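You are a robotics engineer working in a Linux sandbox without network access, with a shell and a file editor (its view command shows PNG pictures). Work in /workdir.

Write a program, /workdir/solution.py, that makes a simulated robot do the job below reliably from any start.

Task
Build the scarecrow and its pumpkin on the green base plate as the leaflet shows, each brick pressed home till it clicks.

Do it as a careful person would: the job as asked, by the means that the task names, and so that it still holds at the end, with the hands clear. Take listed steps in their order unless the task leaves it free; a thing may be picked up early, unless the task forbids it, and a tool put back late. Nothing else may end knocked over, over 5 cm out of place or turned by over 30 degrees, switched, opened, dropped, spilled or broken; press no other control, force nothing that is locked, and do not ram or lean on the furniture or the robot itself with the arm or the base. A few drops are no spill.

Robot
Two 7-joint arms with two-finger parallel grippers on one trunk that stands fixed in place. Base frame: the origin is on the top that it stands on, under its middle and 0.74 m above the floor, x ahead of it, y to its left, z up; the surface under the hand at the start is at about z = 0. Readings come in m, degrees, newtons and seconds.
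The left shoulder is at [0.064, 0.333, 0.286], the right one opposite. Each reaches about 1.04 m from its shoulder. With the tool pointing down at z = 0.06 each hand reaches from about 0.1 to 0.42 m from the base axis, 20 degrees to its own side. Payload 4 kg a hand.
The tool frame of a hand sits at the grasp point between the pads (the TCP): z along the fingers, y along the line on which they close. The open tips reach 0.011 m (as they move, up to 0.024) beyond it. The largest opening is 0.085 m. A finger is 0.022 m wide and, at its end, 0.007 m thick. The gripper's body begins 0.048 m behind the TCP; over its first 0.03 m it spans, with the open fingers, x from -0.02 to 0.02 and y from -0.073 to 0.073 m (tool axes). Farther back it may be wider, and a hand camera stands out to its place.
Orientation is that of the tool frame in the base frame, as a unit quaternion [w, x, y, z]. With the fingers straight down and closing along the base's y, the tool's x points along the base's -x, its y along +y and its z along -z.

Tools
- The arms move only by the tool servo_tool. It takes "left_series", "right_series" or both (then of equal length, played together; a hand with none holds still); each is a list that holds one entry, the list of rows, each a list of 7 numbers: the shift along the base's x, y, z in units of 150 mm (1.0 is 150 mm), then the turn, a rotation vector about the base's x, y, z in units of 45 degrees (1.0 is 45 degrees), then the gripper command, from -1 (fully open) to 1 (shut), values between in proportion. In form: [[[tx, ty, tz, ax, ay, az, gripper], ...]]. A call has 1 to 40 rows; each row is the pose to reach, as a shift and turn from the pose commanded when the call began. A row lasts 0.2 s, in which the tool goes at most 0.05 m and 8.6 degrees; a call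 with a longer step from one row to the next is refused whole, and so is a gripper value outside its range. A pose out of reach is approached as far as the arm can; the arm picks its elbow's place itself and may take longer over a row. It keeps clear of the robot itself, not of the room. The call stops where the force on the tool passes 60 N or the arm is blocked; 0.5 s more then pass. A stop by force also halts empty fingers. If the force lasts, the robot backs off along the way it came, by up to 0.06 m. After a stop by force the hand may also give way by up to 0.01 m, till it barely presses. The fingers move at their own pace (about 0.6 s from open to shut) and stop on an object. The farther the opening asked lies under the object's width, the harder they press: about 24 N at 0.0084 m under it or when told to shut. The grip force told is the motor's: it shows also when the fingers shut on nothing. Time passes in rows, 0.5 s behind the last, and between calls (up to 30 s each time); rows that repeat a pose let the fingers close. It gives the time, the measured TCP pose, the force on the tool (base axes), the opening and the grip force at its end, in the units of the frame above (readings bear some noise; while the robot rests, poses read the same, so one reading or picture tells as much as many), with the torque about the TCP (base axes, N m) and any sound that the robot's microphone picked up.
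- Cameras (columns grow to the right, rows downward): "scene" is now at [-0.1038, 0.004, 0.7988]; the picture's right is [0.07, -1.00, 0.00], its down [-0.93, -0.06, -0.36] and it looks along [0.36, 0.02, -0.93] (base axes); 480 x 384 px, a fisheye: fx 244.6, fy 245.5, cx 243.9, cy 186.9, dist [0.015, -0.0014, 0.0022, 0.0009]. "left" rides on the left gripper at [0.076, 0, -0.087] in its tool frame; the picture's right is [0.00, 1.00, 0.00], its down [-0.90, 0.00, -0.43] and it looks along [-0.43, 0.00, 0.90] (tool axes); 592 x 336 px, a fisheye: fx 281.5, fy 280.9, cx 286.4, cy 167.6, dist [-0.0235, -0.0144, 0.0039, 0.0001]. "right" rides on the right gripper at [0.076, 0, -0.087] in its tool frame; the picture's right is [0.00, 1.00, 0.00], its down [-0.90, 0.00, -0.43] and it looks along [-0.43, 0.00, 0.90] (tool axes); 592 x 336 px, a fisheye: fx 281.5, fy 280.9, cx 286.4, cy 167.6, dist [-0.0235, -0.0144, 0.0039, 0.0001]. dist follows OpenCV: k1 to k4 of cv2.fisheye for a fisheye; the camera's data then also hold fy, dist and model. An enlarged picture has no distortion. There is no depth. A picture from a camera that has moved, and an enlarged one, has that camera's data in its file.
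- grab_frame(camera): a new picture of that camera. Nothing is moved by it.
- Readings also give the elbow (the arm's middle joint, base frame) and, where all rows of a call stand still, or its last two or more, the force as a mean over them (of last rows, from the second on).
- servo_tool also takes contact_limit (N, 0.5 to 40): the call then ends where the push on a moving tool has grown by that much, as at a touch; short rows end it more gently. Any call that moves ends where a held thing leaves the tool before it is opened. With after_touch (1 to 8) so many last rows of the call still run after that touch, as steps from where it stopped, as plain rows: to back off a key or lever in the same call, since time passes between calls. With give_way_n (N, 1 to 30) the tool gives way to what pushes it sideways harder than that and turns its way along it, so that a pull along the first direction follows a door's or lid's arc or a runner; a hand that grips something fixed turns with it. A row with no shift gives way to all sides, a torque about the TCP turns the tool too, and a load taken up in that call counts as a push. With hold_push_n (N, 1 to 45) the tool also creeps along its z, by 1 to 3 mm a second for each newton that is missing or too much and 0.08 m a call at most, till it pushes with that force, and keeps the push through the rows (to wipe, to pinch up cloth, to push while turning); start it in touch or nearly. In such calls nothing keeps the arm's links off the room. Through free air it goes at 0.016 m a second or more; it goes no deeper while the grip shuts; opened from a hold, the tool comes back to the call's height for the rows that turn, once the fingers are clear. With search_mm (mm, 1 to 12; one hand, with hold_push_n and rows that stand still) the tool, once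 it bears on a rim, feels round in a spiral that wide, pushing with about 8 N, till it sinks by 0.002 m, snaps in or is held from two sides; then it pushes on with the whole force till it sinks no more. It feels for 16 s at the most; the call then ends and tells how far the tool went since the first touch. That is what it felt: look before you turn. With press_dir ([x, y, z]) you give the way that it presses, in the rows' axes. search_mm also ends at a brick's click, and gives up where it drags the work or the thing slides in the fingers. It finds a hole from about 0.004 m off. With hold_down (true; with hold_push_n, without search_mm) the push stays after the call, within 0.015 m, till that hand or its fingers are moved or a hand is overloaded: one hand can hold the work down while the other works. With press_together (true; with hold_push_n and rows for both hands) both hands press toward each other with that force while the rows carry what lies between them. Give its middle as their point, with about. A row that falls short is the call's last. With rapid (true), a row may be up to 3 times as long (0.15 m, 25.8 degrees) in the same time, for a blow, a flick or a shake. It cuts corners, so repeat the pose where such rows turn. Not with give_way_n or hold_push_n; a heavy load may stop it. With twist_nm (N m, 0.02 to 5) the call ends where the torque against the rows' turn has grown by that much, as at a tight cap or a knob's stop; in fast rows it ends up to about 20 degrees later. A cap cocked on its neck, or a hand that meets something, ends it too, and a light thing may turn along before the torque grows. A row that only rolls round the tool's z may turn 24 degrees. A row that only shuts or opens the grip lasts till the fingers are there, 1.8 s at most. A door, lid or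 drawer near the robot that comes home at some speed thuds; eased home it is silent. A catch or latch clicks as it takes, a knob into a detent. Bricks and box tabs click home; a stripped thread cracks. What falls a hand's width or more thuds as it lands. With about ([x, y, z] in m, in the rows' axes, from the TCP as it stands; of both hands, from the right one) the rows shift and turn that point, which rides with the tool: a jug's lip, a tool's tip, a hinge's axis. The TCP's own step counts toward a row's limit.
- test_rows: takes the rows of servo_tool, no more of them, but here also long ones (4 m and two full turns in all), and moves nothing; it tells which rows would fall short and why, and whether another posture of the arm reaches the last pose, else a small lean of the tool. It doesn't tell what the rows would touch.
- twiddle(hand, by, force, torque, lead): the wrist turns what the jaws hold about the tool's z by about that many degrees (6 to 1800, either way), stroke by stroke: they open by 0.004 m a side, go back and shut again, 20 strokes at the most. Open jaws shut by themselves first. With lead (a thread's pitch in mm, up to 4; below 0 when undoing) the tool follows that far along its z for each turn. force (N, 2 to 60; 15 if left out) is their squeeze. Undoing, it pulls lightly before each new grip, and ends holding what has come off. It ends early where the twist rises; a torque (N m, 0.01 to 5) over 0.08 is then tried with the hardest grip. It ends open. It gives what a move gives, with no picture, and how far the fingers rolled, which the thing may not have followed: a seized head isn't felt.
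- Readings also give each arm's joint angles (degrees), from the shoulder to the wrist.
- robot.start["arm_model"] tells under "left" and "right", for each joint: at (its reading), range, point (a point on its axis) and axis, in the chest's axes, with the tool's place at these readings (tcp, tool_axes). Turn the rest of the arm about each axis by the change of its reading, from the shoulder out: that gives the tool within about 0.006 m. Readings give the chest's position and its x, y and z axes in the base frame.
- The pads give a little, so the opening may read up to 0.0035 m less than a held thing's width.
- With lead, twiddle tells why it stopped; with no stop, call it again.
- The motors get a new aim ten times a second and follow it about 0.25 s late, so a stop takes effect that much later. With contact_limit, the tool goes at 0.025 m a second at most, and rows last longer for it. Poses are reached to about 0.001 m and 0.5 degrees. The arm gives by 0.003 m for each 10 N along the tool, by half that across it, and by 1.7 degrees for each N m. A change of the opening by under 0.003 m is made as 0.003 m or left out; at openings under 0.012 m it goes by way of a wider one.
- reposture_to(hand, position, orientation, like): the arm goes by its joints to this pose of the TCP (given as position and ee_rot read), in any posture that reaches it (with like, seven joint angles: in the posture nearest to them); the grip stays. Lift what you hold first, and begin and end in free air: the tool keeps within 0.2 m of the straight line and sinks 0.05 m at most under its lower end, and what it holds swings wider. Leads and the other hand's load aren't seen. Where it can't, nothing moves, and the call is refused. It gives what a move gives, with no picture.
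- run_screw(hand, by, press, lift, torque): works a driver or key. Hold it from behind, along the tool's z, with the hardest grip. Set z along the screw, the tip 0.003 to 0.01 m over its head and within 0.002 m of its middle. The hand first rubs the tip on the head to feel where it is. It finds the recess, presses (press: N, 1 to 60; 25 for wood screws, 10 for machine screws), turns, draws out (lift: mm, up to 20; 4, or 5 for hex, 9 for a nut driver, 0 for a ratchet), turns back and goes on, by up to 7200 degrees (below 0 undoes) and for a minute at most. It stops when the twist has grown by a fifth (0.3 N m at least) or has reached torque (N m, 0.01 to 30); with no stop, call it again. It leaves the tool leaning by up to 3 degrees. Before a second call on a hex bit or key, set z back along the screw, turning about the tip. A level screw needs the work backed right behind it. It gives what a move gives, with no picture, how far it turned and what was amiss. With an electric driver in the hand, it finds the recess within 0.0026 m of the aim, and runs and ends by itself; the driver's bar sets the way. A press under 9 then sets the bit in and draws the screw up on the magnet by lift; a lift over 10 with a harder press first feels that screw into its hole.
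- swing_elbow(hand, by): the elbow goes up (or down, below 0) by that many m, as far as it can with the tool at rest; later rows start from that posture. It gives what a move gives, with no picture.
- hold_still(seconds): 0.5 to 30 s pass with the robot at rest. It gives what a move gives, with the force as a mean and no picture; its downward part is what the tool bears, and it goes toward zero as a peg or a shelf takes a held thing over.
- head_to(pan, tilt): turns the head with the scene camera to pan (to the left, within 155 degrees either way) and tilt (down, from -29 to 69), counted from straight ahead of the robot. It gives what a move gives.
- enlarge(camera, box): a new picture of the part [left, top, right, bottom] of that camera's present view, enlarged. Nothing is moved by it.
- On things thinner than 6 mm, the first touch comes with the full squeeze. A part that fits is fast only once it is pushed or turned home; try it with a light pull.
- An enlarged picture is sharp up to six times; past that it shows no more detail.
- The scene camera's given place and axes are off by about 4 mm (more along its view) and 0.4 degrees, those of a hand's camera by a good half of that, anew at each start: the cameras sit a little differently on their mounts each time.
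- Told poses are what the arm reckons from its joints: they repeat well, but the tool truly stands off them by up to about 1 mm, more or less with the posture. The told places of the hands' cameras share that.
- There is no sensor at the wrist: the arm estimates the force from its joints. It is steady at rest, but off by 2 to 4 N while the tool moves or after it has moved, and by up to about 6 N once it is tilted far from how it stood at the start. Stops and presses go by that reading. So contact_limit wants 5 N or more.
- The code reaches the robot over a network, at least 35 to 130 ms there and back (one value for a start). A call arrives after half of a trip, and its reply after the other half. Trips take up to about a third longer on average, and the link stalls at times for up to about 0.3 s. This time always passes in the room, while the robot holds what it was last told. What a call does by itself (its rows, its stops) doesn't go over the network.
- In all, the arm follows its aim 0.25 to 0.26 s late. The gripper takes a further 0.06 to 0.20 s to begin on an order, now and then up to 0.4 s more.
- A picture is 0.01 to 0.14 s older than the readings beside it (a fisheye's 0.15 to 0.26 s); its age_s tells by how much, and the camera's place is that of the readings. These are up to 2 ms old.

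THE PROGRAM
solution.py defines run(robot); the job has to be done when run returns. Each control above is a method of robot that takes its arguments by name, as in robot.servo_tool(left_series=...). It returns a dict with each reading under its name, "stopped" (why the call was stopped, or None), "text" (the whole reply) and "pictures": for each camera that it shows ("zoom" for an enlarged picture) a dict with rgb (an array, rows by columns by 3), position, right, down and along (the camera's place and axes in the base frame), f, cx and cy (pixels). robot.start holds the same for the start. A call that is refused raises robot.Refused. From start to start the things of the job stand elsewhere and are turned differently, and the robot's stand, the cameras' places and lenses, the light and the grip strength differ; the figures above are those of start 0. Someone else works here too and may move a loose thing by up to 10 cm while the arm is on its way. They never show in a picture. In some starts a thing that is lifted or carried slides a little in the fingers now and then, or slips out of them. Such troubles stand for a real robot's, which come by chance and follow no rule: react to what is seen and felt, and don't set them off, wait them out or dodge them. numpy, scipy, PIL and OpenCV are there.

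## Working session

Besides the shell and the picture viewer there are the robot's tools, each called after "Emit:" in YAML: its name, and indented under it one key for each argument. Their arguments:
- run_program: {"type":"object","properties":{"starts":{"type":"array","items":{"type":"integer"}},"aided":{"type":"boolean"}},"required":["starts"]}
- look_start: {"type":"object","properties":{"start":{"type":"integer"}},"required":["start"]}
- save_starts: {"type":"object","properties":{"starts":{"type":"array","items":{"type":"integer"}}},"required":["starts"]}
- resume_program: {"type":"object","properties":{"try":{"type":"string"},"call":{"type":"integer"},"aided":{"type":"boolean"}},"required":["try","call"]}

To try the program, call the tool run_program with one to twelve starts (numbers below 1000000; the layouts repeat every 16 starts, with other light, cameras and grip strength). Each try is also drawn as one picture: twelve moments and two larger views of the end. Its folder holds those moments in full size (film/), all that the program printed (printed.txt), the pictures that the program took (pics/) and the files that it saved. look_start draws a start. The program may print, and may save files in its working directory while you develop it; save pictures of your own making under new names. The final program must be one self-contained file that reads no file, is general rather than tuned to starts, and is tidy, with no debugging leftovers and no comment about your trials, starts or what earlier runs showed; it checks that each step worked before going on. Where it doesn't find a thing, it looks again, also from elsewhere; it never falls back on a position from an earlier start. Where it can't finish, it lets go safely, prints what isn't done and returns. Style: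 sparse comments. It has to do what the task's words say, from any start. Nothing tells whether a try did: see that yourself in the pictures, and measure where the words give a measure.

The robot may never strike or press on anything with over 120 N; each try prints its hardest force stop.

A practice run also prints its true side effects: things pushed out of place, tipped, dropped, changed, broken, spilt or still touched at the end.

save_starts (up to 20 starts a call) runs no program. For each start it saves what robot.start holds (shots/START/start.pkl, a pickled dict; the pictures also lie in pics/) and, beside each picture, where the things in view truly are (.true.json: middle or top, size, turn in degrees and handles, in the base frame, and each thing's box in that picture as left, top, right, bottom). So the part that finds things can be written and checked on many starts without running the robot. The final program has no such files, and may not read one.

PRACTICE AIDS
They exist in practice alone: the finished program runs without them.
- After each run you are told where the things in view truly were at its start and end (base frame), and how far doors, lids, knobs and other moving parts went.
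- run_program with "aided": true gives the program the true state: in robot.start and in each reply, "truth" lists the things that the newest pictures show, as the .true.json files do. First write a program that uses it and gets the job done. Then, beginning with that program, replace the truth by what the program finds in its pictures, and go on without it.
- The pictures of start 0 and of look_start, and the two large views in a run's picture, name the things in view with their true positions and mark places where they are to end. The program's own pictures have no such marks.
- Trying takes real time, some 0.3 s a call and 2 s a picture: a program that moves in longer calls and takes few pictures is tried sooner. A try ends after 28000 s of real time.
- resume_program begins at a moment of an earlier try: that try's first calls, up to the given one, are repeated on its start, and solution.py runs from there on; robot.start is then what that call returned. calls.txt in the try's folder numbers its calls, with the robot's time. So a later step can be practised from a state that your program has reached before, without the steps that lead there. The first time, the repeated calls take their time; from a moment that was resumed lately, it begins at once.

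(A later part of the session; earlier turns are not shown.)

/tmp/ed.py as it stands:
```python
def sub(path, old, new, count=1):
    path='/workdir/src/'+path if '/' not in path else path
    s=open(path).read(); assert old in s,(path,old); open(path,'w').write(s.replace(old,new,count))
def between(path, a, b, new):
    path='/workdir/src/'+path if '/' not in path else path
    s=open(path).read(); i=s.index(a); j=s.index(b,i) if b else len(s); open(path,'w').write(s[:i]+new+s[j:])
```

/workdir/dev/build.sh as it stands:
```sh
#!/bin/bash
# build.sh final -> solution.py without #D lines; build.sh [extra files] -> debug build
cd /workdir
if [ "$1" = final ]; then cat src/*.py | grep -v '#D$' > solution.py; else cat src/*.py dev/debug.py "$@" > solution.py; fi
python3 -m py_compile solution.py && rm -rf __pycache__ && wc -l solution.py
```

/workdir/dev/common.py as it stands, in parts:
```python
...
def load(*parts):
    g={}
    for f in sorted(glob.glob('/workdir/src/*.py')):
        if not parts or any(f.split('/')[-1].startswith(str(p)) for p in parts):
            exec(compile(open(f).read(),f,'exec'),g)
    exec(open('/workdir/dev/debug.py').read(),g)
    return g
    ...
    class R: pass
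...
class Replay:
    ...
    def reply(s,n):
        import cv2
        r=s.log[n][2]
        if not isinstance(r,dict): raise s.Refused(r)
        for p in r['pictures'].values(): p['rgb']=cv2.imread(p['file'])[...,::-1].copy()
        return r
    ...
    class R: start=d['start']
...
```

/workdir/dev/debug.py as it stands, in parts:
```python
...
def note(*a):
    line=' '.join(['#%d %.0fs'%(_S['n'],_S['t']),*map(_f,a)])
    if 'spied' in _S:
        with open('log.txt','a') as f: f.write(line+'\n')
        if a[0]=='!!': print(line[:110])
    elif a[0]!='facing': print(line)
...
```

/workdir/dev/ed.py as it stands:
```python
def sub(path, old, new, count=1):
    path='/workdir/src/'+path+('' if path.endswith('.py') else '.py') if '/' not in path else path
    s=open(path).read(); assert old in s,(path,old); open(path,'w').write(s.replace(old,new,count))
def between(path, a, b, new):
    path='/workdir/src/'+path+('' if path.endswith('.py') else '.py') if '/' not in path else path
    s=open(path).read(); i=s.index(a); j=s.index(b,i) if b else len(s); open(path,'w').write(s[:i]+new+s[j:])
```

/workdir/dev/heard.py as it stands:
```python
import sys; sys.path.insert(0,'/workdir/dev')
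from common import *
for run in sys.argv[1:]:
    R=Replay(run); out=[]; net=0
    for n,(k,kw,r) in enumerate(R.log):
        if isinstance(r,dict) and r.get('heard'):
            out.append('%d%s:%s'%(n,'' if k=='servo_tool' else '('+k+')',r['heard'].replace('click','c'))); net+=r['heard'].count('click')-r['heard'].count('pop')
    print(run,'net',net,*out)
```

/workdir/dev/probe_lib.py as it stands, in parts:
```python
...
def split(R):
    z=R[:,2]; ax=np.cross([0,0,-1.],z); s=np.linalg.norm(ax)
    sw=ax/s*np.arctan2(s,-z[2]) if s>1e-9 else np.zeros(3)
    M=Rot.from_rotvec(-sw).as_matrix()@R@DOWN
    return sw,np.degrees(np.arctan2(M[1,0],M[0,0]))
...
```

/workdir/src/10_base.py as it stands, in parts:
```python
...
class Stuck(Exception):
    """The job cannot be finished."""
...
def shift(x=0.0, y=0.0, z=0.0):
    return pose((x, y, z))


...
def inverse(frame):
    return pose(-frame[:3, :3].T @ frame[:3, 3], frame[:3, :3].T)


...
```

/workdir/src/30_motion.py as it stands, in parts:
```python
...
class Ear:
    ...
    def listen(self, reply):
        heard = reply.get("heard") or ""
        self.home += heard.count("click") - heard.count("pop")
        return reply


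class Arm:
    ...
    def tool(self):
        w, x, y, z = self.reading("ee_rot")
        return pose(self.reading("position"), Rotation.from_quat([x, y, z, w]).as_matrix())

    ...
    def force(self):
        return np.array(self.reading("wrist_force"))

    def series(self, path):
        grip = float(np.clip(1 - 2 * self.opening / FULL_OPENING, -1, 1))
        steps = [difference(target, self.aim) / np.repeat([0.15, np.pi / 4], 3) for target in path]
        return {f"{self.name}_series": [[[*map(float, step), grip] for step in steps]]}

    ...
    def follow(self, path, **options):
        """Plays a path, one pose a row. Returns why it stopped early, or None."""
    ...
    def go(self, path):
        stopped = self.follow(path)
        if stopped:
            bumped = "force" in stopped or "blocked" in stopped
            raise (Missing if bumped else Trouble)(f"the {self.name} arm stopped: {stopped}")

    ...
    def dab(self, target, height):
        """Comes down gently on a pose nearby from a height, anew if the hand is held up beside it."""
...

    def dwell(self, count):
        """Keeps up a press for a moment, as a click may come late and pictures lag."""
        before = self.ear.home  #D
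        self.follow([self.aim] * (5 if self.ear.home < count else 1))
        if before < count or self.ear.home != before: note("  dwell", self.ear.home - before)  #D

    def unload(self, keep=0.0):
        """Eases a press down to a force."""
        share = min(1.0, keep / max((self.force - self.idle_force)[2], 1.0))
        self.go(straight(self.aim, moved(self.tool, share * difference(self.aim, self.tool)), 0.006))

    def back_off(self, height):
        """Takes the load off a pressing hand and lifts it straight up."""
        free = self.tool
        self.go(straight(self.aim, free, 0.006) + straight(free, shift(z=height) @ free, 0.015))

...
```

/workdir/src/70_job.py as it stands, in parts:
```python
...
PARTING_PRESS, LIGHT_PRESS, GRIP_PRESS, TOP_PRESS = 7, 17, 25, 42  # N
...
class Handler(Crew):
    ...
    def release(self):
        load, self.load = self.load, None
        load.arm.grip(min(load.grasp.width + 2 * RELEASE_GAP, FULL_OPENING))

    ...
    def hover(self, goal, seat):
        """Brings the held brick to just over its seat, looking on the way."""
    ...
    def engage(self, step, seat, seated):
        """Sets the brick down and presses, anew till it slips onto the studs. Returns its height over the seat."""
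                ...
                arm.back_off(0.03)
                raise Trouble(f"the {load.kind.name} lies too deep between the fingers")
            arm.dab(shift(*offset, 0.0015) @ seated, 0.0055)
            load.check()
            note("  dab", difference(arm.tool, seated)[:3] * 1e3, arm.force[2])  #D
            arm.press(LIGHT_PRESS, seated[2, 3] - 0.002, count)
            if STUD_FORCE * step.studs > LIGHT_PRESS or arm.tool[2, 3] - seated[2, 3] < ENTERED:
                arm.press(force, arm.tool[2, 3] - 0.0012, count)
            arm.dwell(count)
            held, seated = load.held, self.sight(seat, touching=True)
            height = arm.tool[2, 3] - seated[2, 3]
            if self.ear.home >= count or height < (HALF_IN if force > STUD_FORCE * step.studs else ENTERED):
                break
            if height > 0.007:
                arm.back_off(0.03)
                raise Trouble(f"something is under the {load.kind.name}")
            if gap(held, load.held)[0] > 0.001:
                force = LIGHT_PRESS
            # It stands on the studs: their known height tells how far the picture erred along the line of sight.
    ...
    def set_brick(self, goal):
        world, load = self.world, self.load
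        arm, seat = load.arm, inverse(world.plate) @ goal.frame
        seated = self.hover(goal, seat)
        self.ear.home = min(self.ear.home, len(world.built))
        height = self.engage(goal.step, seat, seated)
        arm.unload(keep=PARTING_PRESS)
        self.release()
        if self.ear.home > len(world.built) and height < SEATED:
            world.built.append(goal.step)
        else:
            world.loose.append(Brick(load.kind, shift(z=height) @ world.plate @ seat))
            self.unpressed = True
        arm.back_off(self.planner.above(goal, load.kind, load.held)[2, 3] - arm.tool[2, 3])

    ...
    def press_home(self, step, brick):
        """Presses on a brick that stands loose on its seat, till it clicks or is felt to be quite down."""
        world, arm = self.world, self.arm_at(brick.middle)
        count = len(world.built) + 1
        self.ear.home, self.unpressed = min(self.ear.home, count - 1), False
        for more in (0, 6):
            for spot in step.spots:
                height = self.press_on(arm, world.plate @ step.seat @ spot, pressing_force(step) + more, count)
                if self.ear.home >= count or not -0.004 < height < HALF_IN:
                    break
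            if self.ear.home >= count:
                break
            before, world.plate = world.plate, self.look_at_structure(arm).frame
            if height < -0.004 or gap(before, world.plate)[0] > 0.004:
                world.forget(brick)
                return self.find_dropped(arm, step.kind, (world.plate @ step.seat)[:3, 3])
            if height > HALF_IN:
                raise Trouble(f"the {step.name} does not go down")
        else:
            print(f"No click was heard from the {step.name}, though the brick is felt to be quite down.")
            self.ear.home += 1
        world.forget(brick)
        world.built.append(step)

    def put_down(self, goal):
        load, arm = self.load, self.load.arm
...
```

```bash
cd /workdir; export OMP_NUM_THREADS=1 OPENBLAS_NUM_THREADS=1; python3 dev/heard.py 027_start43; grep -n -A22 'left hand cost' runs/027_start43/log.txt | cut -c1-260 | head -70; echo; python3 - <<'EOF'
import sys; sys.path.insert(0,'/workdir/dev')
from common import *
import collections
# which kinds of call carry sounds, and net clicks per finished run
kinds=collections.Counter(); nets=[]
for d in sorted(glob.glob('/workdir/runs/0[2-6]*/calls.pkl')):
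    run=d.split('/')[-2]
    try: R=Replay(run)
    except Exception as e: continue
    net=0
    for k,kw,r in R.log:
        if isinstance(r,dict) and (r.get('heard') or 'heard' in r.get('text','')):
            kinds[k,r.get('heard')]+=1; h=r.get('heard') or ''; net+=h.count('click')-h.count('pop')
    if len(R.log)>380: nets.append((run[:3]+':'+run.split('start')[1],net))
print(kinds); print([n for n in nets if n[1]!=13],len(nets))
EOF
```

```text
027_start43 net 12 51:c 155:c 187:c 214:c 266:c 306:c 352:c 447:c 473:c 513:c 530:thud 750:c 809:c, pop 822:c
94:#353 586s plan right yellow 2x2 brick [459 -244 8.42] -> left hand cost 0.04 tilt 1.03 w 47
95-#359 602s   seen [0.01 -0.26 2.21] z 0.83 lean 0.58 merit 1.87
96:#359 602s plan right yellow 2x2 brick [459 -244 11] -> left hand cost 0.07 tilt 0.58 w 47
97-#367 611s   sight miss [0.40 -0.50 44 0.20 -0.90 -0.20] slid [1.30 1.10] n1 sup [0.90 0.77] plate [0.50 0.10] [0.82 0.80]
98-#369 612s   sight miss [1.10 0.60 12 -0.30 -0.30 -0.10] slid [0.10 0.20] n1 sup [0.89 0.74] plate [0.20 0.00] [0.79 0.83]
99-#371 616s   dab [-0.11 0.48 3.04] 6.30
100-#375 620s   press 0.0:6 1.3:9 2.2:10 2.7:15 2.8:20 | side [0.00 2.10] moved [0.40 0.10] 
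101-#376 621s   press 0.0:20 0.1:26 | side [-0.80 -0.20] moved [0.10 0.10] 
102-#377 621s   sight miss [-0.30 0.00 -0.10 0.20 -0.10 -0.50] slid [0.20 0.40] n1 sup [0.91 0.70] plate [0.60 0.20] [0.79 0.76]
103-#392 637s   press 0.0:0 2.0:0 3.2:3 3.4:7 3.5:10 3.6:14 3.6:19 3.7:24 3.7:29 | side [-1.10 0.30] moved [-0.10 -0.20] 
104-#399 648s   after press [0.26 -0.68 -0.51] 0.18 0.79
105-#412 662s   press 0.0:0 2.2:-0 3.8:3 3.7:6 3.8:10 3.9:16 3.9:20 3.9:24 3.9:29 4.0:33 | side [-0.70 -1.20] moved [-0.40 0.00] 
106-#425 676s   press 0.0:0 2.1:2 3.9:4 3.9:7 3.9:12 4.0:17 4.0:22 4.0:27 4.1:32 | side [-1.00 -0.70] moved [0.10 -0.30] 
107-#426 678s plan right yellow 2x2 brick [162 36 9.60] -> right hand cost 0.29 tilt 0.00 w 47
108-#432 687s   seen [1.95 -0.47 0.97] z 0.78 lean 0.54 merit 1.84
109-#432 687s plan right yellow 2x2 brick [164 36 11] -> right hand cost 0.31 tilt 0.54 w 47
110-#440 697s   sight miss [-0.20 -0.10 47 -0.10 -0.20 -0.40] slid [0.80 0.70] n1 sup [0.92 0.77] plate [0.40 0.10] [0.76 0.75]
111-#442 699s   sight miss [-0.20 0.60 11 0.40 -0.10 -0.50] slid [0.30 0.30] n1 sup [0.93 0.69] plate [0.40 0.20] [0.75 0.81]
112-#444 702s   dab [-0.55 -0.43 4.75] 9.40
113-#447 706s   press 0.0:9 0.3:14 0.3:16 4.8:15 | side [2.50 -0.50] moved [0.20 0.80] CLICK
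114-#448 706s   sight miss [0.20 -0.10 0.10 0.20 0.20 -0.10] slid [0.10 0.40] n1 sup [0.87 0.72] plate [0.60 0.10] [0.75 0.83]
115-#451 709s plan right orange round brick [225 -32 18] -> head cost 0.06 tilt 0.36 w 47
116-#457 719s   seen [0.88 -0.03 0.60] z 9.08 lean 0.34 merit 1.82
117-#457 719s plan right orange round brick [226 -32 19] -> head cost 0.06 tilt 0.34 w 47
118-#465 728s   sight miss [0.30 0.30 48 0.10 0.30 -0.30] slid [0.70 0.30] n1 sup [0.59 0.76] plate [0.40 0.10] [0.79 0.76]

Counter({('servo_tool', 'click'): 750, ('servo_tool', 'pop'): 8, ('servo_tool', 'thud'): 5, ('servo_tool', 'click, pop'): 2, ('servo_tool', 'pop, click, thud'): 1, ('servo_tool', 'pop, click'): 1, ('servo_tool', 'pop, pop, pop'): 1, ('servo_tool', 'click, click'): 1})
[('022:34', 11), ('023:38', 5), ('027:43', 12), ('043:125', 11)] 57
```

```bash
cd /workdir; cat > dev/probe_between.py <<'EOF'

_engage = Handler.engage
def _probe(self, step, seat, seated):
    arm = self.load.arm; k = len(self.world.built)
    def show(tag): print(step.name, tag, 'heard', arm.reply.get('heard'), 'over seat %.1f mm' % ((arm.tool[2,3]-seated[2,3])*1e3), 'F', arm.force[2], 't', arm.reply['time'])
    arm.dab(shift(0, 0, 0.0015) @ seated, 0.0055); show('dab')
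    up = (0.0, 0.005, 0.009, 0.012)[k]
    if up: arm.go([shift(z=up) @ arm.aim] * 2); show('up')
    arm.follow([arm.aim], hold_push_n=24, hold_down=True); show('push')
    if k == 0: print([l for l in arm.reply['text'].split('\n') if not l.startswith(('left_','right_','chest','head'))])
    _time.sleep(6)
    arm.reply = self.ear.listen(self.robot.hold_still(seconds=0.5)); show('after sleep')
    arm.aim = shift(z=-0.008) @ arm.tool
    arm.follow([arm.aim] * 3); show('row')
    arm.unload(); self.release(); arm.back_off(0.06); show('off')
    self.world.built.append(step); self.ear.home = len(self.world.built)
    if k == 3: raise Stuck('probe over')
def _set(self, goal):
    seat = inverse(self.world.plate) @ goal.frame
    _probe(self, goal.step, seat, self.hover(goal, seat))
Handler.set_brick = _set
EOF
dev/build.sh dev/probe_between.py
```

```text
2538 solution.py
```

Emit:
run_program:
  starts: [3009]

```text
start 3009: the program ran to its end; ended at 293 s after 143 calls; force stops 0; side effects: none; picture: runs/064_start3009/film.png
truly, at the start (base frame, m): green base plate middle [0.324, -0.221, 0.014], turned -78.0 degrees; brown two-by-three brick middle [0.188, -0.555, 0.012], turned 9.0 degrees; brown two-by-three brick middle [0.254, -0.419, 0.021], turned 176.0 degrees; blue two-by-two brick middle [0.444, 0.049, 0.016], turned -2.0 degrees; blue two-by-two brick middle [0.377, 0.049, 0.021], turned 159.0 degrees; blue two-by-six brick middle [0.436, -0.057, 0.02], turned 43.0 degrees; red two-by-four brick middle [0.311, -0.38, 0.021], turned 87.0 degrees; red two-by-eight brick middle [0.31, -0.048, 0.021], turned 90.0 degrees; yellow two-by-two brick middle [0.466, -0.249, 0.012], turned 46.0 degrees; yellow two-by-two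 brick middle [0.126, -0.037, 0.012], turned -168.0 degrees; orange round brick middle [0.25, 0.005, 0.021], turned 90.0 degrees; black two-by-four building plate middle [0.364, -0.397, 0.014], turned 79.0 degrees; black two-by-two brick middle [0.187, -0.39, 0.012], turned 135.0 degrees; orange round brick middle [0.186, 0.114, 0.012], turned -149.0 degrees; orange t-shirt middle [0.317, -0.742, 0.033], its own corners (two of the hem, then the upper outer ends) [[0.262, -0.773, 0.006], [0.273, -0.707, 0.006], [0.298, -0.658, 0.008], [0.345, -0.766, 0.005]], the middle of its top edge [0.317, -0.68, 0.031], 21% lying open; small laundry bin middle [0.305, -0.735, 0.038], turned -90.0 degrees
truly, at the end (base frame, m): green base plate middle [0.322, -0.219, 0.014], turned -78.0 degrees; brown two-by-three brick middle [0.307, -0.189, 0.027], turned 12.0 degrees; brown two-by-three brick middle [0.321, -0.252, 0.027], turned -168.0 degrees; blue two-by-two brick middle [0.313, -0.253, 0.046], turned 12.0 degrees; blue two-by-two brick middle [0.299, -0.192, 0.05], turned -168.0 degrees; blue two-by-six brick middle [0.436, -0.057, 0.02], turned 43.0 degrees; red two-by-four brick middle [0.311, -0.38, 0.021], turned 87.0 degrees; red two-by-eight brick middle [0.31, -0.048, 0.021], turned 90.0 degrees; yellow two-by-two brick middle [0.466, -0.249, 0.012], turned 46.0 degrees; yellow two-by-two brick middle [0.126, -0.037, 0.012], turned -168.0 degrees; orange round brick middle [0.25, 0.005, 0.021], turned 90.0 degrees; black two-by-four building plate middle [0.364, -0.397, 0.014], turned 79.0 degrees; black two-by-two brick middle [0.187, -0.39, 0.012], turned 135.0 degrees; orange round brick middle [0.186, 0.114, 0.012], turned -149.0 degrees
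left boot dab heard None over seat 3.3 mm F 7.4 t 106.4
left boot push heard None over seat 0.8 mm F 13.7 t 107.2
['time: 107.2', "right joints allow a turn about the tool's z of: [250.0, -250.0]"]
left boot after sleep heard click over seat -0.1 mm F 25.1 t 114.3
left boot row heard None over seat -0.2 mm F 22.1 t 115.5
left boot off heard None over seat 59.1 mm F -1.5 t 119.8
right boot dab heard None over seat 3.8 mm F 7.3 t 191.4
right boot up heard None over seat 6.6 mm F -1.3 t 192.4
right boot push heard None over seat 3.2 mm F 7.2 t 193.2
right boot after sleep heard click over seat -0.3 mm F 25.8 t 200.3
right boot row heard None over seat -0.4 mm F 26.7 t 201.4
right boot off heard None over seat 60.8 mm F -1.8 t 205.0
left leg dab heard None over seat 2.8 mm F 4.5 t 229.8
left leg up heard None over seat 10.7 mm F -2.7 t 230.8
left leg push heard None over seat 4.8 mm F 0.3 t 231.5
left leg after sleep heard click over seat -0.8 mm F 21.7 t 238.6
left leg row heard None over seat -0.9 mm F 24.0 t 239.8
left leg off heard None over seat 60.8 mm F -1.2 t 243.3
right leg dab heard None over seat 3.4 mm F 3.8 t 265.8
right leg up heard None over seat 14.3 mm F -1.7 t 266.8
right leg push heard None over seat 8.2 mm F 0.4 t 267.5
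right leg after sleep heard None over seat 3.9 mm F 23.7 t 274.6
right leg row heard None over seat 3.9 mm F 22.4 t 275.8
right leg off heard None over seat 64.1 mm F -1.7 t 279.3
Not finished: probe over. Still to be set: hips, chest, arms, left hand, right hand, head, brim, hat, pumpkin.
```

```bash
cd /workdir; cat > dev/probe_between.py <<'EOF'

def _probe(self, step, seat, seated):
    arm = self.load.arm; k = len(self.world.built)
    def show(tag): print(step.name, tag, 'heard', arm.reply.get('heard'), 'over seat %.1f mm' % ((arm.tool[2,3]-seated[2,3])*1e3), 'F', arm.force[2], 't', arm.reply['time'])
    arm.dab(shift(0, 0, 0.0015) @ seated, 0.0055)
    arm.go([shift(z=0.003) @ arm.aim] * 2)
    arm.follow([arm.aim], hold_push_n=24, hold_down=True); show('push')
    _time.sleep(6)
    mode = ('enlarge', 'none', 'test_rows', 'enlarge', 'none')[k]
    if mode == 'enlarge': r = self.robot.enlarge(camera=arm.name, box=[200, 100, 400, 300])
    if mode == 'test_rows': r = self.robot.test_rows(**arm.series([arm.aim]))
    if mode != 'none': print('   ', mode, 'heard', r.get('heard'), 'heard' in r['text'], r.get('time'))
    arm.follow([arm.aim], hold_push_n=24); show('servo after sleep + ' + mode)
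    arm.aim = shift(z=-0.008) @ arm.tool
    arm.follow([arm.aim] * 3); show('row')
    arm.unload(); self.release(); arm.back_off(0.06)
    self.world.built.append(step); self.ear.home = len(self.world.built)
    if k == 4: raise Stuck('probe over')
def _set(self, goal):
    seat = inverse(self.world.plate) @ goal.frame
    _probe(self, goal.step, seat, self.hover(goal, seat))
Handler.set_brick = _set
EOF
dev/build.sh dev/probe_between.py
```

```text
2539 solution.py
```

Emit:
run_program:
  starts: [3009]

```text
start 3009: the program ran to its end; ended at 355 s after 186 calls; force stops 0; side effects: none; picture: runs/065_start3009/film.png
truly, at the start (base frame, m): green base plate middle [0.324, -0.221, 0.014], turned -78.0 degrees; brown two-by-three brick middle [0.188, -0.555, 0.012], turned 9.0 degrees; brown two-by-three brick middle [0.254, -0.419, 0.021], turned 176.0 degrees; blue two-by-two brick middle [0.444, 0.049, 0.016], turned -2.0 degrees; blue two-by-two brick middle [0.377, 0.049, 0.021], turned 159.0 degrees; blue two-by-six brick middle [0.436, -0.057, 0.02], turned 43.0 degrees; red two-by-four brick middle [0.311, -0.38, 0.021], turned 87.0 degrees; red two-by-eight brick middle [0.31, -0.048, 0.021], turned 90.0 degrees; yellow two-by-two brick middle [0.466, -0.249, 0.012], turned 46.0 degrees; yellow two-by-two brick middle [0.126, -0.037, 0.012], turned -168.0 degrees; orange round brick middle [0.25, 0.005, 0.021], turned 90.0 degrees; black two-by-four building plate middle [0.364, -0.397, 0.014], turned 79.0 degrees; black two-by-two brick middle [0.187, -0.39, 0.012], turned 135.0 degrees; orange round brick middle [0.186, 0.114, 0.012], turned -149.0 degrees; orange t-shirt middle [0.317, -0.742, 0.033], its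 own corners (two of the hem, then the upper outer ends) [[0.262, -0.773, 0.006], [0.273, -0.707, 0.006], [0.298, -0.658, 0.008], [0.345, -0.766, 0.005]], the middle of its top edge [0.317, -0.68, 0.031], 21% lying open; small laundry bin middle [0.305, -0.735, 0.038], turned -90.0 degrees
truly, at the end (base frame, m): green base plate middle [0.324, -0.22, 0.014], turned -77.0 degrees; brown two-by-three brick middle [0.309, -0.191, 0.027], turned 13.0 degrees; brown two-by-three brick middle [0.323, -0.253, 0.027], turned -167.0 degrees; blue two-by-two brick middle [0.315, -0.255, 0.046], turned 13.0 degrees; blue two-by-two brick middle [0.301, -0.193, 0.046], turned -167.0 degrees; blue two-by-six brick middle [0.308, -0.224, 0.066], turned 103.0 degrees; red two-by-four brick middle [0.311, -0.38, 0.021], turned 87.0 degrees; red two-by-eight brick middle [0.31, -0.048, 0.021], turned 90.0 degrees; yellow two-by-two brick middle [0.466, -0.249, 0.012], turned 46.0 degrees; yellow two-by-two brick middle [0.126, -0.037, 0.012], turned -168.0 degrees; orange round brick middle [0.25, 0.005, 0.021], turned 90.0 degrees; black two-by-four building plate middle [0.364, -0.397, 0.014], turned 79.0 degrees; black two-by-two brick middle [0.187, -0.39, 0.012], turned 135.0 degrees; orange round brick middle [0.186, 0.114, 0.012], turned -149.0 degrees
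left boot push heard None over seat 4.2 mm F 12.9 t 106.8
    enlarge heard None False None
left boot servo after sleep + enlarge heard None over seat 3.9 mm F 24.5 t 113.7
left boot row heard None over seat 3.8 mm F 25.5 t 114.8
right boot push heard None over seat 2.5 mm F 10.7 t 168.2
right boot servo after sleep + none heard click over seat -0.4 mm F 24.1 t 175.0
right boot row heard None over seat -0.5 mm F 23.9 t 176.2
left leg push heard click over seat 2.0 mm F 10.2 t 211.9
    test_rows heard None False None
left leg servo after sleep + test_rows heard None over seat -0.8 mm F 22.1 t 218.7
left leg row heard None over seat -0.9 mm F 22.9 t 219.9
right leg push heard None over seat 1.0 mm F 8.5 t 248.1
    enlarge heard None False None
right leg servo after sleep + enlarge heard None over seat -0.3 mm F 25.0 t 255.0
right leg row heard None over seat -0.3 mm F 26.6 t 256.1
#151 291s !! the right arm stopped: stopped in row 4 (right hand): the held thing left the tool; the commanded
hips push heard None over seat 3.3 mm F 13.8 t 333.2
hips servo after sleep + none heard click over seat 0.2 mm F 23.7 t 340.0
hips row heard None over seat 0.1 mm F 23.6 t 341.2
Not finished: probe over. Still to be set: chest, arms, left hand, right hand, head, brim, hat, pumpkin.
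```

```bash
cd /workdir; cat > dev/probe_between.py <<'EOF'

_engage = Handler.engage
def _probe(self, step, seat, seated):
    arm = self.load.arm; k = len(self.world.built)
    def state(): return '%s %.1fmm %.0fN' % (arm.reply.get('heard'), (arm.tool[2,3]-seated[2,3])*1e3, arm.force[2])
    arm.dab(shift(0, 0, 0.0015) @ seated, 0.0055)
    arm.go([shift(z=0.004) @ arm.aim] * 2)
    arm.follow([arm.aim], hold_push_n=24, hold_down=True); a = state()
    _time.sleep(6)
    mode = ('enlarge', 'enlarge', 'none')[k % 3]
    if mode == 'enlarge': self.robot.enlarge(camera=arm.name, box=[200, 100, 400, 300])
    arm.follow([arm.aim], hold_push_n=24)
    print(step.name, '| push:', a, '| sleep +', mode, '| then:', state())
    arm.aim = shift(z=-0.008) @ arm.tool
    arm.follow([arm.aim] * 3)
    if arm.tool[2,3] - seated[2,3] > 0.001:
        arm.unload(); return _engage(self, step, seat, seated)
    self.ear.home = k + 1
    return 0.0
Handler.engage = _probe
EOF
dev/build.sh dev/probe_between.py; grep -h 'dwell' runs/0[3-6]*/log.txt | awk '{print $3,$4}' | sort | uniq -c; grep -h CLICK runs/0[3-6]*/log.txt | wc -l;  grep -h CLICK runs/060*/log.txt | cut -d' ' -f5- | cut -c1-110 | head -40
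```

```text
2537 solution.py
     90 dwell 
    106 dwell 0
      6 dwell 1
      5 dwell CLICK
556
press 0.0:5 0.3:9 0.8:12 3.1:11 | side [0.60 0.50] moved [-0.10 0.00] CLICK
press 0.0:4 0.3:9 0.7:14 3.3:15 | side [-0.70 -0.80] moved [0.10 0.20] CLICK
press 0.0:5 0.3:9 2.4:10 3.1:14 | side [-0.10 0.70] moved [-0.30 0.00] CLICK
press 0.0:2 0.3:6 0.9:8 3.2:10 | side [0.30 0.90] moved [-0.20 -0.10] CLICK
press 0.0:22 2.7:20 | side [0.10 -1.60] moved [0.20 0.10] CLICK
press 0.0:0 1.9:0 4.1:-1 5.9:-0 6.1:5 6.1:9 6.2:14 6.7:18 | side [0.40 0.70] moved [1.60 0.20] CLICK
press 0.0:20 0.1:22 3.0:21 | side [0.60 -0.30] moved [0.00 -0.10] CLICK
press 0.0:6 0.4:10 1.3:10 3.1:12 3.2:17 | side [0.30 0.60] moved [0.20 -0.30] CLICK
press 0.0:4 0.1:7 1.7:8 3.1:11 | side [-0.50 0.10] moved [-0.10 -0.50] CLICK
press 0.0:6 0.1:8 0.5:12 2.7:11 2.9:15 | side [0.10 0.70] moved [0.00 0.00] CLICK
press 0.0:5 0.4:8 1.8:9 3.1:11 | side [0.30 1.30] moved [0.10 0.00] CLICK
press 0.0:0 1.7:0 3.7:-0 5.1:2 5.5:5 5.7:10 | side [0.70 -0.30] moved [0.90 0.00] CLICK
press 0.0:0 2.1:-0 4.3:1 6.2:0 8.3:1 9.6:2 9.6:4 9.8:6 | side [0.00 0.00] moved [0.00 -0.40] CLICK
press 0.0:5 0.2:9 0.5:14 2.7:14 3.1:17 | side [0.20 2.20] moved [0.10 -0.30] CLICK
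press 0.0:5 0.4:9 0.5:13 3.0:12 | side [0.50 1.30] moved [-0.40 -0.40] CLICK
press 0.0:4 0.3:8 2.1:9 3.3:12 | side [0.40 0.20] moved [-0.30 0.10] CLICK
press 0.0:5 0.4:9 2.7:6 3.2:12 | side [-0.20 0.40] moved [-0.50 0.00] CLICK
press 0.0:20 0.5:22 3.1:21 | side [0.60 -0.40] moved [-0.20 0.10] CLICK
press 0.0:0 2.0:1 4.0:1 5.3:3 5.4:6 5.4:11 5.8:14 | side [2.10 -1.20] moved [1.10 0.30] CLICK
press 0.0:10 2.5:8 3.8:10 4.5:15 | side [-1.60 0.60] moved [0.80 0.20] CLICK
press 0.0:6 0.8:9 3.2:9 3.6:11 | side [0.30 -0.10] moved [-0.10 -0.10] CLICK
press 0.0:3 0.5:9 1.3:10 3.1:10 | side [0.00 -0.60] moved [0.00 0.10] CLICK
press 0.0:4 0.1:6 0.4:8 0.7:9 3.1:9 3.4:12 | side [0.80 -0.60] moved [-0.10 0.70] CLICK
press 0.0:6 0.4:9 2.2:9 3.0:13 | side [0.90 -0.10] moved [0.20 0.10] CLICK
press 0.0:4 0.9:7 1.4:9 3.0:11 3.7:13 | side [0.40 0.50] moved [-0.70 -0.10] CLICK
press 0.0:3 0.2:6 0.4:9 0.5:10 0.5:13 2.9:12 3.0:16 3.2:18 | side [0.10 0.00] moved [-0.50 -0.30] CLICK
press 0.0:3 0.2:6 0.4:9 0.8:11 2.8:10 3.0:13 | side [0.30 0.40] moved [-0.50 -0.20] CLICK
press 0.0:3 0.2:5 0.4:6 0.5:9 3.3:9 | side [0.40 1.20] moved [-0.30 -0.20] CLICK
press 0.0:3 0.1:5 0.3:9 3.2:7 | side [0.50 0.00] moved [-0.20 -0.10] CLICK
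press 0.0:0 2.0:1 4.4:0 5.5:3 5.5:6 5.5:8 5.6:10 5.6:13 5.6:16 5.8:19 | side [0.60 0.00] moved [0.10 -0.50] CL
press 0.0:0 1.8:-0 3.6:-1 4.5:2 4.6:6 4.6:8 4.7:11 4.7:13 4.7:16 4.7:18 4.7:21 4.8:24 5.0:26 | side [1.50 1.00
press 0.0:0 2.6:-1 3.9:1 3.9:4 4.0:6 4.0:12 4.0:13 4.1:16 4.1:20 4.2:24 4.2:26 4.4:30 | side [0.40 1.40] moved
press 0.0:19 0.3:21 | side [2.10 2.00] moved [-0.10 0.00] CLICK
press 0.0:3 0.1:6 0.2:7 0.5:9 3.1:9 | side [-0.40 -0.80] moved [0.10 0.30] CLICK
press 0.0:18 0.6:21 | side [1.60 -0.50] moved [0.10 0.00] CLICK
press 0.0:2 0.3:5 0.8:8 1.0:9 3.5:10 | side [-0.70 0.00] moved [-0.40 0.00] CLICK
press 0.0:6 0.5:9 0.9:12 1.2:13 3.4:12 | side [2.20 0.90] moved [-0.30 0.00] CLICK
press 0.0:3 0.4:6 0.4:9 1.8:10 3.4:11 3.5:13 3.5:17 3.6:20 | side [0.00 -0.90] moved [0.00 -0.20] CLICK
press 0.0:4 0.3:9 0.6:14 2.1:14 3.5:14 | side [0.10 -1.30] moved [-0.10 0.20] CLICK
press 0.0:2 0.1:5 0.4:10 1.6:11 3.4:13 | side [0.20 -1.20] moved [-0.30 -0.20] CLICK
```

Emit:
run_program:
  starts: [3012]

```text
start 3012: the program ran to its end; ended at 757 s after 425 calls; force stops 0; side effects: none; picture: runs/066_start3012/film.png
truly, at the start (base frame, m): green base plate middle [0.359, -0.19, 0.014], turned 11.0 degrees; brown two-by-three brick middle [0.256, -0.543, 0.021], turned -94.0 degrees; brown two-by-three brick middle [0.043, -0.445, 0.012], turned 169.0 degrees; blue two-by-two brick middle [0.444, -0.065, 0.017], turned 131.0 degrees; blue two-by-two brick middle [0.348, 0.125, 0.012], turned -117.0 degrees; blue two-by-six brick middle [0.439, 0.021, 0.019], turned -130.0 degrees; red two-by-four brick middle [0.359, -0.457, 0.021], turned -168.0 degrees; red two-by-eight brick middle [0.31, -0.048, 0.021], turned 90.0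 degrees; yellow two-by-two brick middle [0.397, -0.289, 0.021], turned -82.0 degrees; yellow two-by-two brick middle [0.206, 0.022, 0.017], turned 89.0 degrees; orange round brick middle [0.227, 0.105, 0.016], turned 117.0 degrees; black two-by-four building plate middle [0.308, -0.542, 0.014], turned 89.0 degrees; black two-by-two brick middle [0.187, -0.403, 0.012], turned -50.0 degrees; orange round brick middle [0.154, -0.079, 0.012], turned 175.0 degrees; scarecrow leaflet middle [0.612, -0.138, 0.133], turned -94.0 degrees; orange t-shirt middle [0.317, -0.742, 0.033], its own corners (two of the hem, then the upper outer ends) [[0.262, -0.773, 0.006], [0.273, -0.707, 0.006], [0.298, -0.658, 0.008], [0.344, -0.766, 0.005]], the middle of its top edge [0.317, -0.68, 0.031], 21% lying open
truly, at the end (base frame, m): green base plate middle [0.359, -0.196, 0.014], turned 11.0 degrees; brown two-by-three brick middle [0.392, -0.198, 0.027], turned -79.0 degrees; brown two-by-three brick middle [0.329, -0.21, 0.027], turned -79.0 degrees; blue two-by-two brick middle [0.393, -0.205, 0.047], turned 101.0 degrees; blue two-by-two brick middle [0.33, -0.217, 0.047], turned -79.0 degrees; blue two-by-six brick middle [0.362, -0.211, 0.066], turned -169.0 degrees; red two-by-four brick middle [0.362, -0.21, 0.085], turned -169.0 degrees; red two-by-eight brick middle [0.361, -0.209, 0.105], turned 11.0 degrees; yellow two-by-two brick middle [0.408, -0.199, 0.124], turned -79.0 degrees; yellow two-by-two brick middle [0.314, -0.217, 0.124], turned 101.0 degrees; orange round brick middle [0.361, -0.208, 0.124], turned 101.0 degrees; black two-by-four building plate middle [0.361, -0.208, 0.137], turned 11.0 degrees; black two-by-two brick middle [0.361, -0.207, 0.149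], turned -79.0 degrees; orange round brick middle [0.353, -0.165, 0.027], turned -169.0 degrees
left boot | push: None 3.1mm 7N | sleep + enlarge | then: None -0.4mm 26N
right boot | push: None 2.7mm 6N | sleep + enlarge | then: None -0.3mm 20N
left leg | push: None 3.8mm 10N | sleep + none | then: None 3.7mm 25N
right leg | push: None 3.1mm 6N | sleep + enlarge | then: None -2.2mm 22N
hips | push: None 3.1mm 8N | sleep + enlarge | then: None -0.4mm 25N
chest | push: None 3.4mm 11N | sleep + none | then: None 2.9mm 24N
arms | push: None 3.6mm 10N | sleep + enlarge | then: None 0.8mm 18N
left hand | push: None 2.5mm 5N | sleep + enlarge | then: None -0.8mm 24N
right hand | push: click 2.4mm 6N | sleep + none | then: click -0.5mm 23N
head | push: None 2.3mm 6N | sleep + enlarge | then: None -1.1mm 22N
brim | push: None 3.5mm 9N | sleep + enlarge | then: None 3.4mm 23N
hat | push: None 3.1mm 4N | sleep + none | then: click, pop, pop 0.2mm 26N
pumpkin | push: None 2.8mm 5N | sleep + enlarge | then: None -0.2mm 23N
```

```bash
cd /workdir; python3 - <<'EOF'
import sys; sys.path.insert(0,'dev')
from ed import *
between('30_motion','    def dwell(self, count):','    def unload(','''    def dwell(self, count):
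        """Keeps up a press for a moment, as a click may come late."""
        before = self.ear.home  #D
        if self.ear.home < count:
            self.follow([self.aim] * 5)
        if before < count: note("  dwell", self.ear.home - before)  #D

''')
sub('70_job','''            arm.dwell(count)
            held, seated = load.held''','''            arm.dwell(count)
            arm.unload(keep=PARTING_PRESS)  # a click that came with the picture would not be heard
            held, seated = load.held''')
sub('70_job','''        height = self.engage(goal.step, seat, seated)
        arm.unload(keep=PARTING_PRESS)
''','''        height = self.engage(goal.step, seat, seated)
''')
sub('70_job','''        self.ear.home, self.unpressed = min(self.ear.home, count - 1), False
        for more in (0, 6):
''','''        clicked = self.ear.home >= count
        self.ear.home, self.unpressed = min(self.ear.home, count - 1), False
        for more in (0,) if clicked else (0, 6):
''')
sub('70_job','''            print(f"No click was heard from the {step.name}, though the brick is felt to be quite down.")
            self.ear.home += 1
''','''            self.ear.home += 1
            note("!!", "no further click", step.name, clicked)  #D
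            if not clicked:
                print(f"No click was heard from the {step.name}, though the brick is felt to be quite down.")
''')
EOF
sed -n '/def engage/,/def put_down/p' src/70_job.py; dev/build.sh
```

```text
    def engage(self, step, seat, seated):
        """Sets the brick down and presses, anew till it slips onto the studs. Returns its height over the seat."""
        load, arm = self.load, self.load.arm
        count, force = len(self.world.built) + 1, GRIP_PRESS
        for offset in DABS:
            fingers = apply(shift(z=HALF_IN) @ seated, hand_skin(load.grasp.width + 0.002))
            if clearance(fingers, self.world.stack()) < 0:
                arm.back_off(0.03)
                raise Trouble(f"the {load.kind.name} lies too deep between the fingers")
            arm.dab(shift(*offset, 0.0015) @ seated, 0.0055)
            load.check()
            note("  dab", difference(arm.tool, seated)[:3] * 1e3, arm.force[2])  #D
            arm.press(LIGHT_PRESS, seated[2, 3] - 0.002, count)
            if STUD_FORCE * step.studs > LIGHT_PRESS or arm.tool[2, 3] - seated[2, 3] < ENTERED:
                arm.press(force, arm.tool[2, 3] - 0.0012, count)
            arm.dwell(count)
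            arm.unload(keep=PARTING_PRESS)  # a click that came with the picture would not be heard
            held, seated = load.held, self.sight(seat, touching=True)
            height = arm.tool[2, 3] - seated[2, 3]
            if self.ear.home >= count or height < (HALF_IN if force > STUD_FORCE * step.studs else ENTERED):
                break
            if height > 0.007:
                arm.back_off(0.03)
                raise Trouble(f"something is under the {load.kind.name}")
            if gap(held, load.held)[0] > 0.001:
                force = LIGHT_PRESS
            # It stands on the studs: their known height tells how far the picture erred along the line of sight.
            ray = arm.tool[:3, :3] @ (load.held[:3, 3] - CAMERA_MOUNT[:3, 3])
            seated = pose(ray / ray[2] * np.clip(height - STUD_HEIGHT, -0.0007, 0.0007)) @ seated
            arm.unload()
        return height

    def set_brick(self, goal):
        world, load = self.world, self.load
        arm, seat = load.arm, inverse(world.plate) @ goal.frame
        seated = self.hover(goal, seat)
        self.ear.home = min(self.ear.home, len(world.built))
        height = self.engage(goal.step, seat, seated)
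        self.release()
        if self.ear.home > len(world.built) and height < SEATED:
            world.built.append(goal.step)
        else:
            world.loose.append(Brick(load.kind, shift(z=height) @ world.plate @ seat))
            self.unpressed = True
        arm.back_off(self.planner.above(goal, load.kind, load.held)[2, 3] - arm.tool[2, 3])

    def press_on(self, arm, frame, force, count):
        """Presses with the shut fingers till so many bricks are home. Returns how high over a seat they stopped."""
        arm.grip(0)
        for tool in itertools.islice(self.planner.pressing_poses(arm, apply(frame, STUD_HEIGHT * Z)), 6):
            with contextlib.suppress(NoWay):
                self.bring(arm, shift(z=0.028) @ tool, directly=not arm.parked)
                break
        else:
            raise NoWay(f"the {arm.name} hand does not get over the brick")
        arm.settle(shift(z=0.0055) @ tool)
        arm.press(force, tool[2, 3] - 0.007, count)
        arm.dwell(count)
        height = arm.tool[2, 3] - tool[2, 3]
        note("  felt", height * 1e3)  #D
        arm.back_off(0.035)
        return height

    def press_home(self, step, brick):
        """Presses on a brick that stands loose on its seat, till it clicks or is felt to be quite down."""
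        world, arm = self.world, self.arm_at(brick.middle)
        count = len(world.built) + 1
        clicked = self.ear.home >= count
        self.ear.home, self.unpressed = min(self.ear.home, count - 1), False
        for more in (0,) if clicked else (0, 6):
            for spot in step.spots:
                height = self.press_on(arm, world.plate @ step.seat @ spot, pressing_force(step) + more, count)
                if self.ear.home >= count or not -0.004 < height < HALF_IN:
                    break
            if self.ear.home >= count:
                break
            before, world.plate = world.plate, self.look_at_structure(arm).frame
            if height < -0.004 or gap(before, world.plate)[0] > 0.004:
                world.forget(brick)
                return self.find_dropped(arm, step.kind, (world.plate @ step.seat)[:3, 3])
            if height > HALF_IN:
                raise Trouble(f"the {step.name} does not go down")
        else:
            self.ear.home += 1
            note("!!", "no further click", step.name, clicked)  #D
            if not clicked:
                print(f"No click was heard from the {step.name}, though the brick is felt to be quite down.")
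        world.forget(brick)
        world.built.append(step)

    def put_down(self, goal):
2521 solution.py
```

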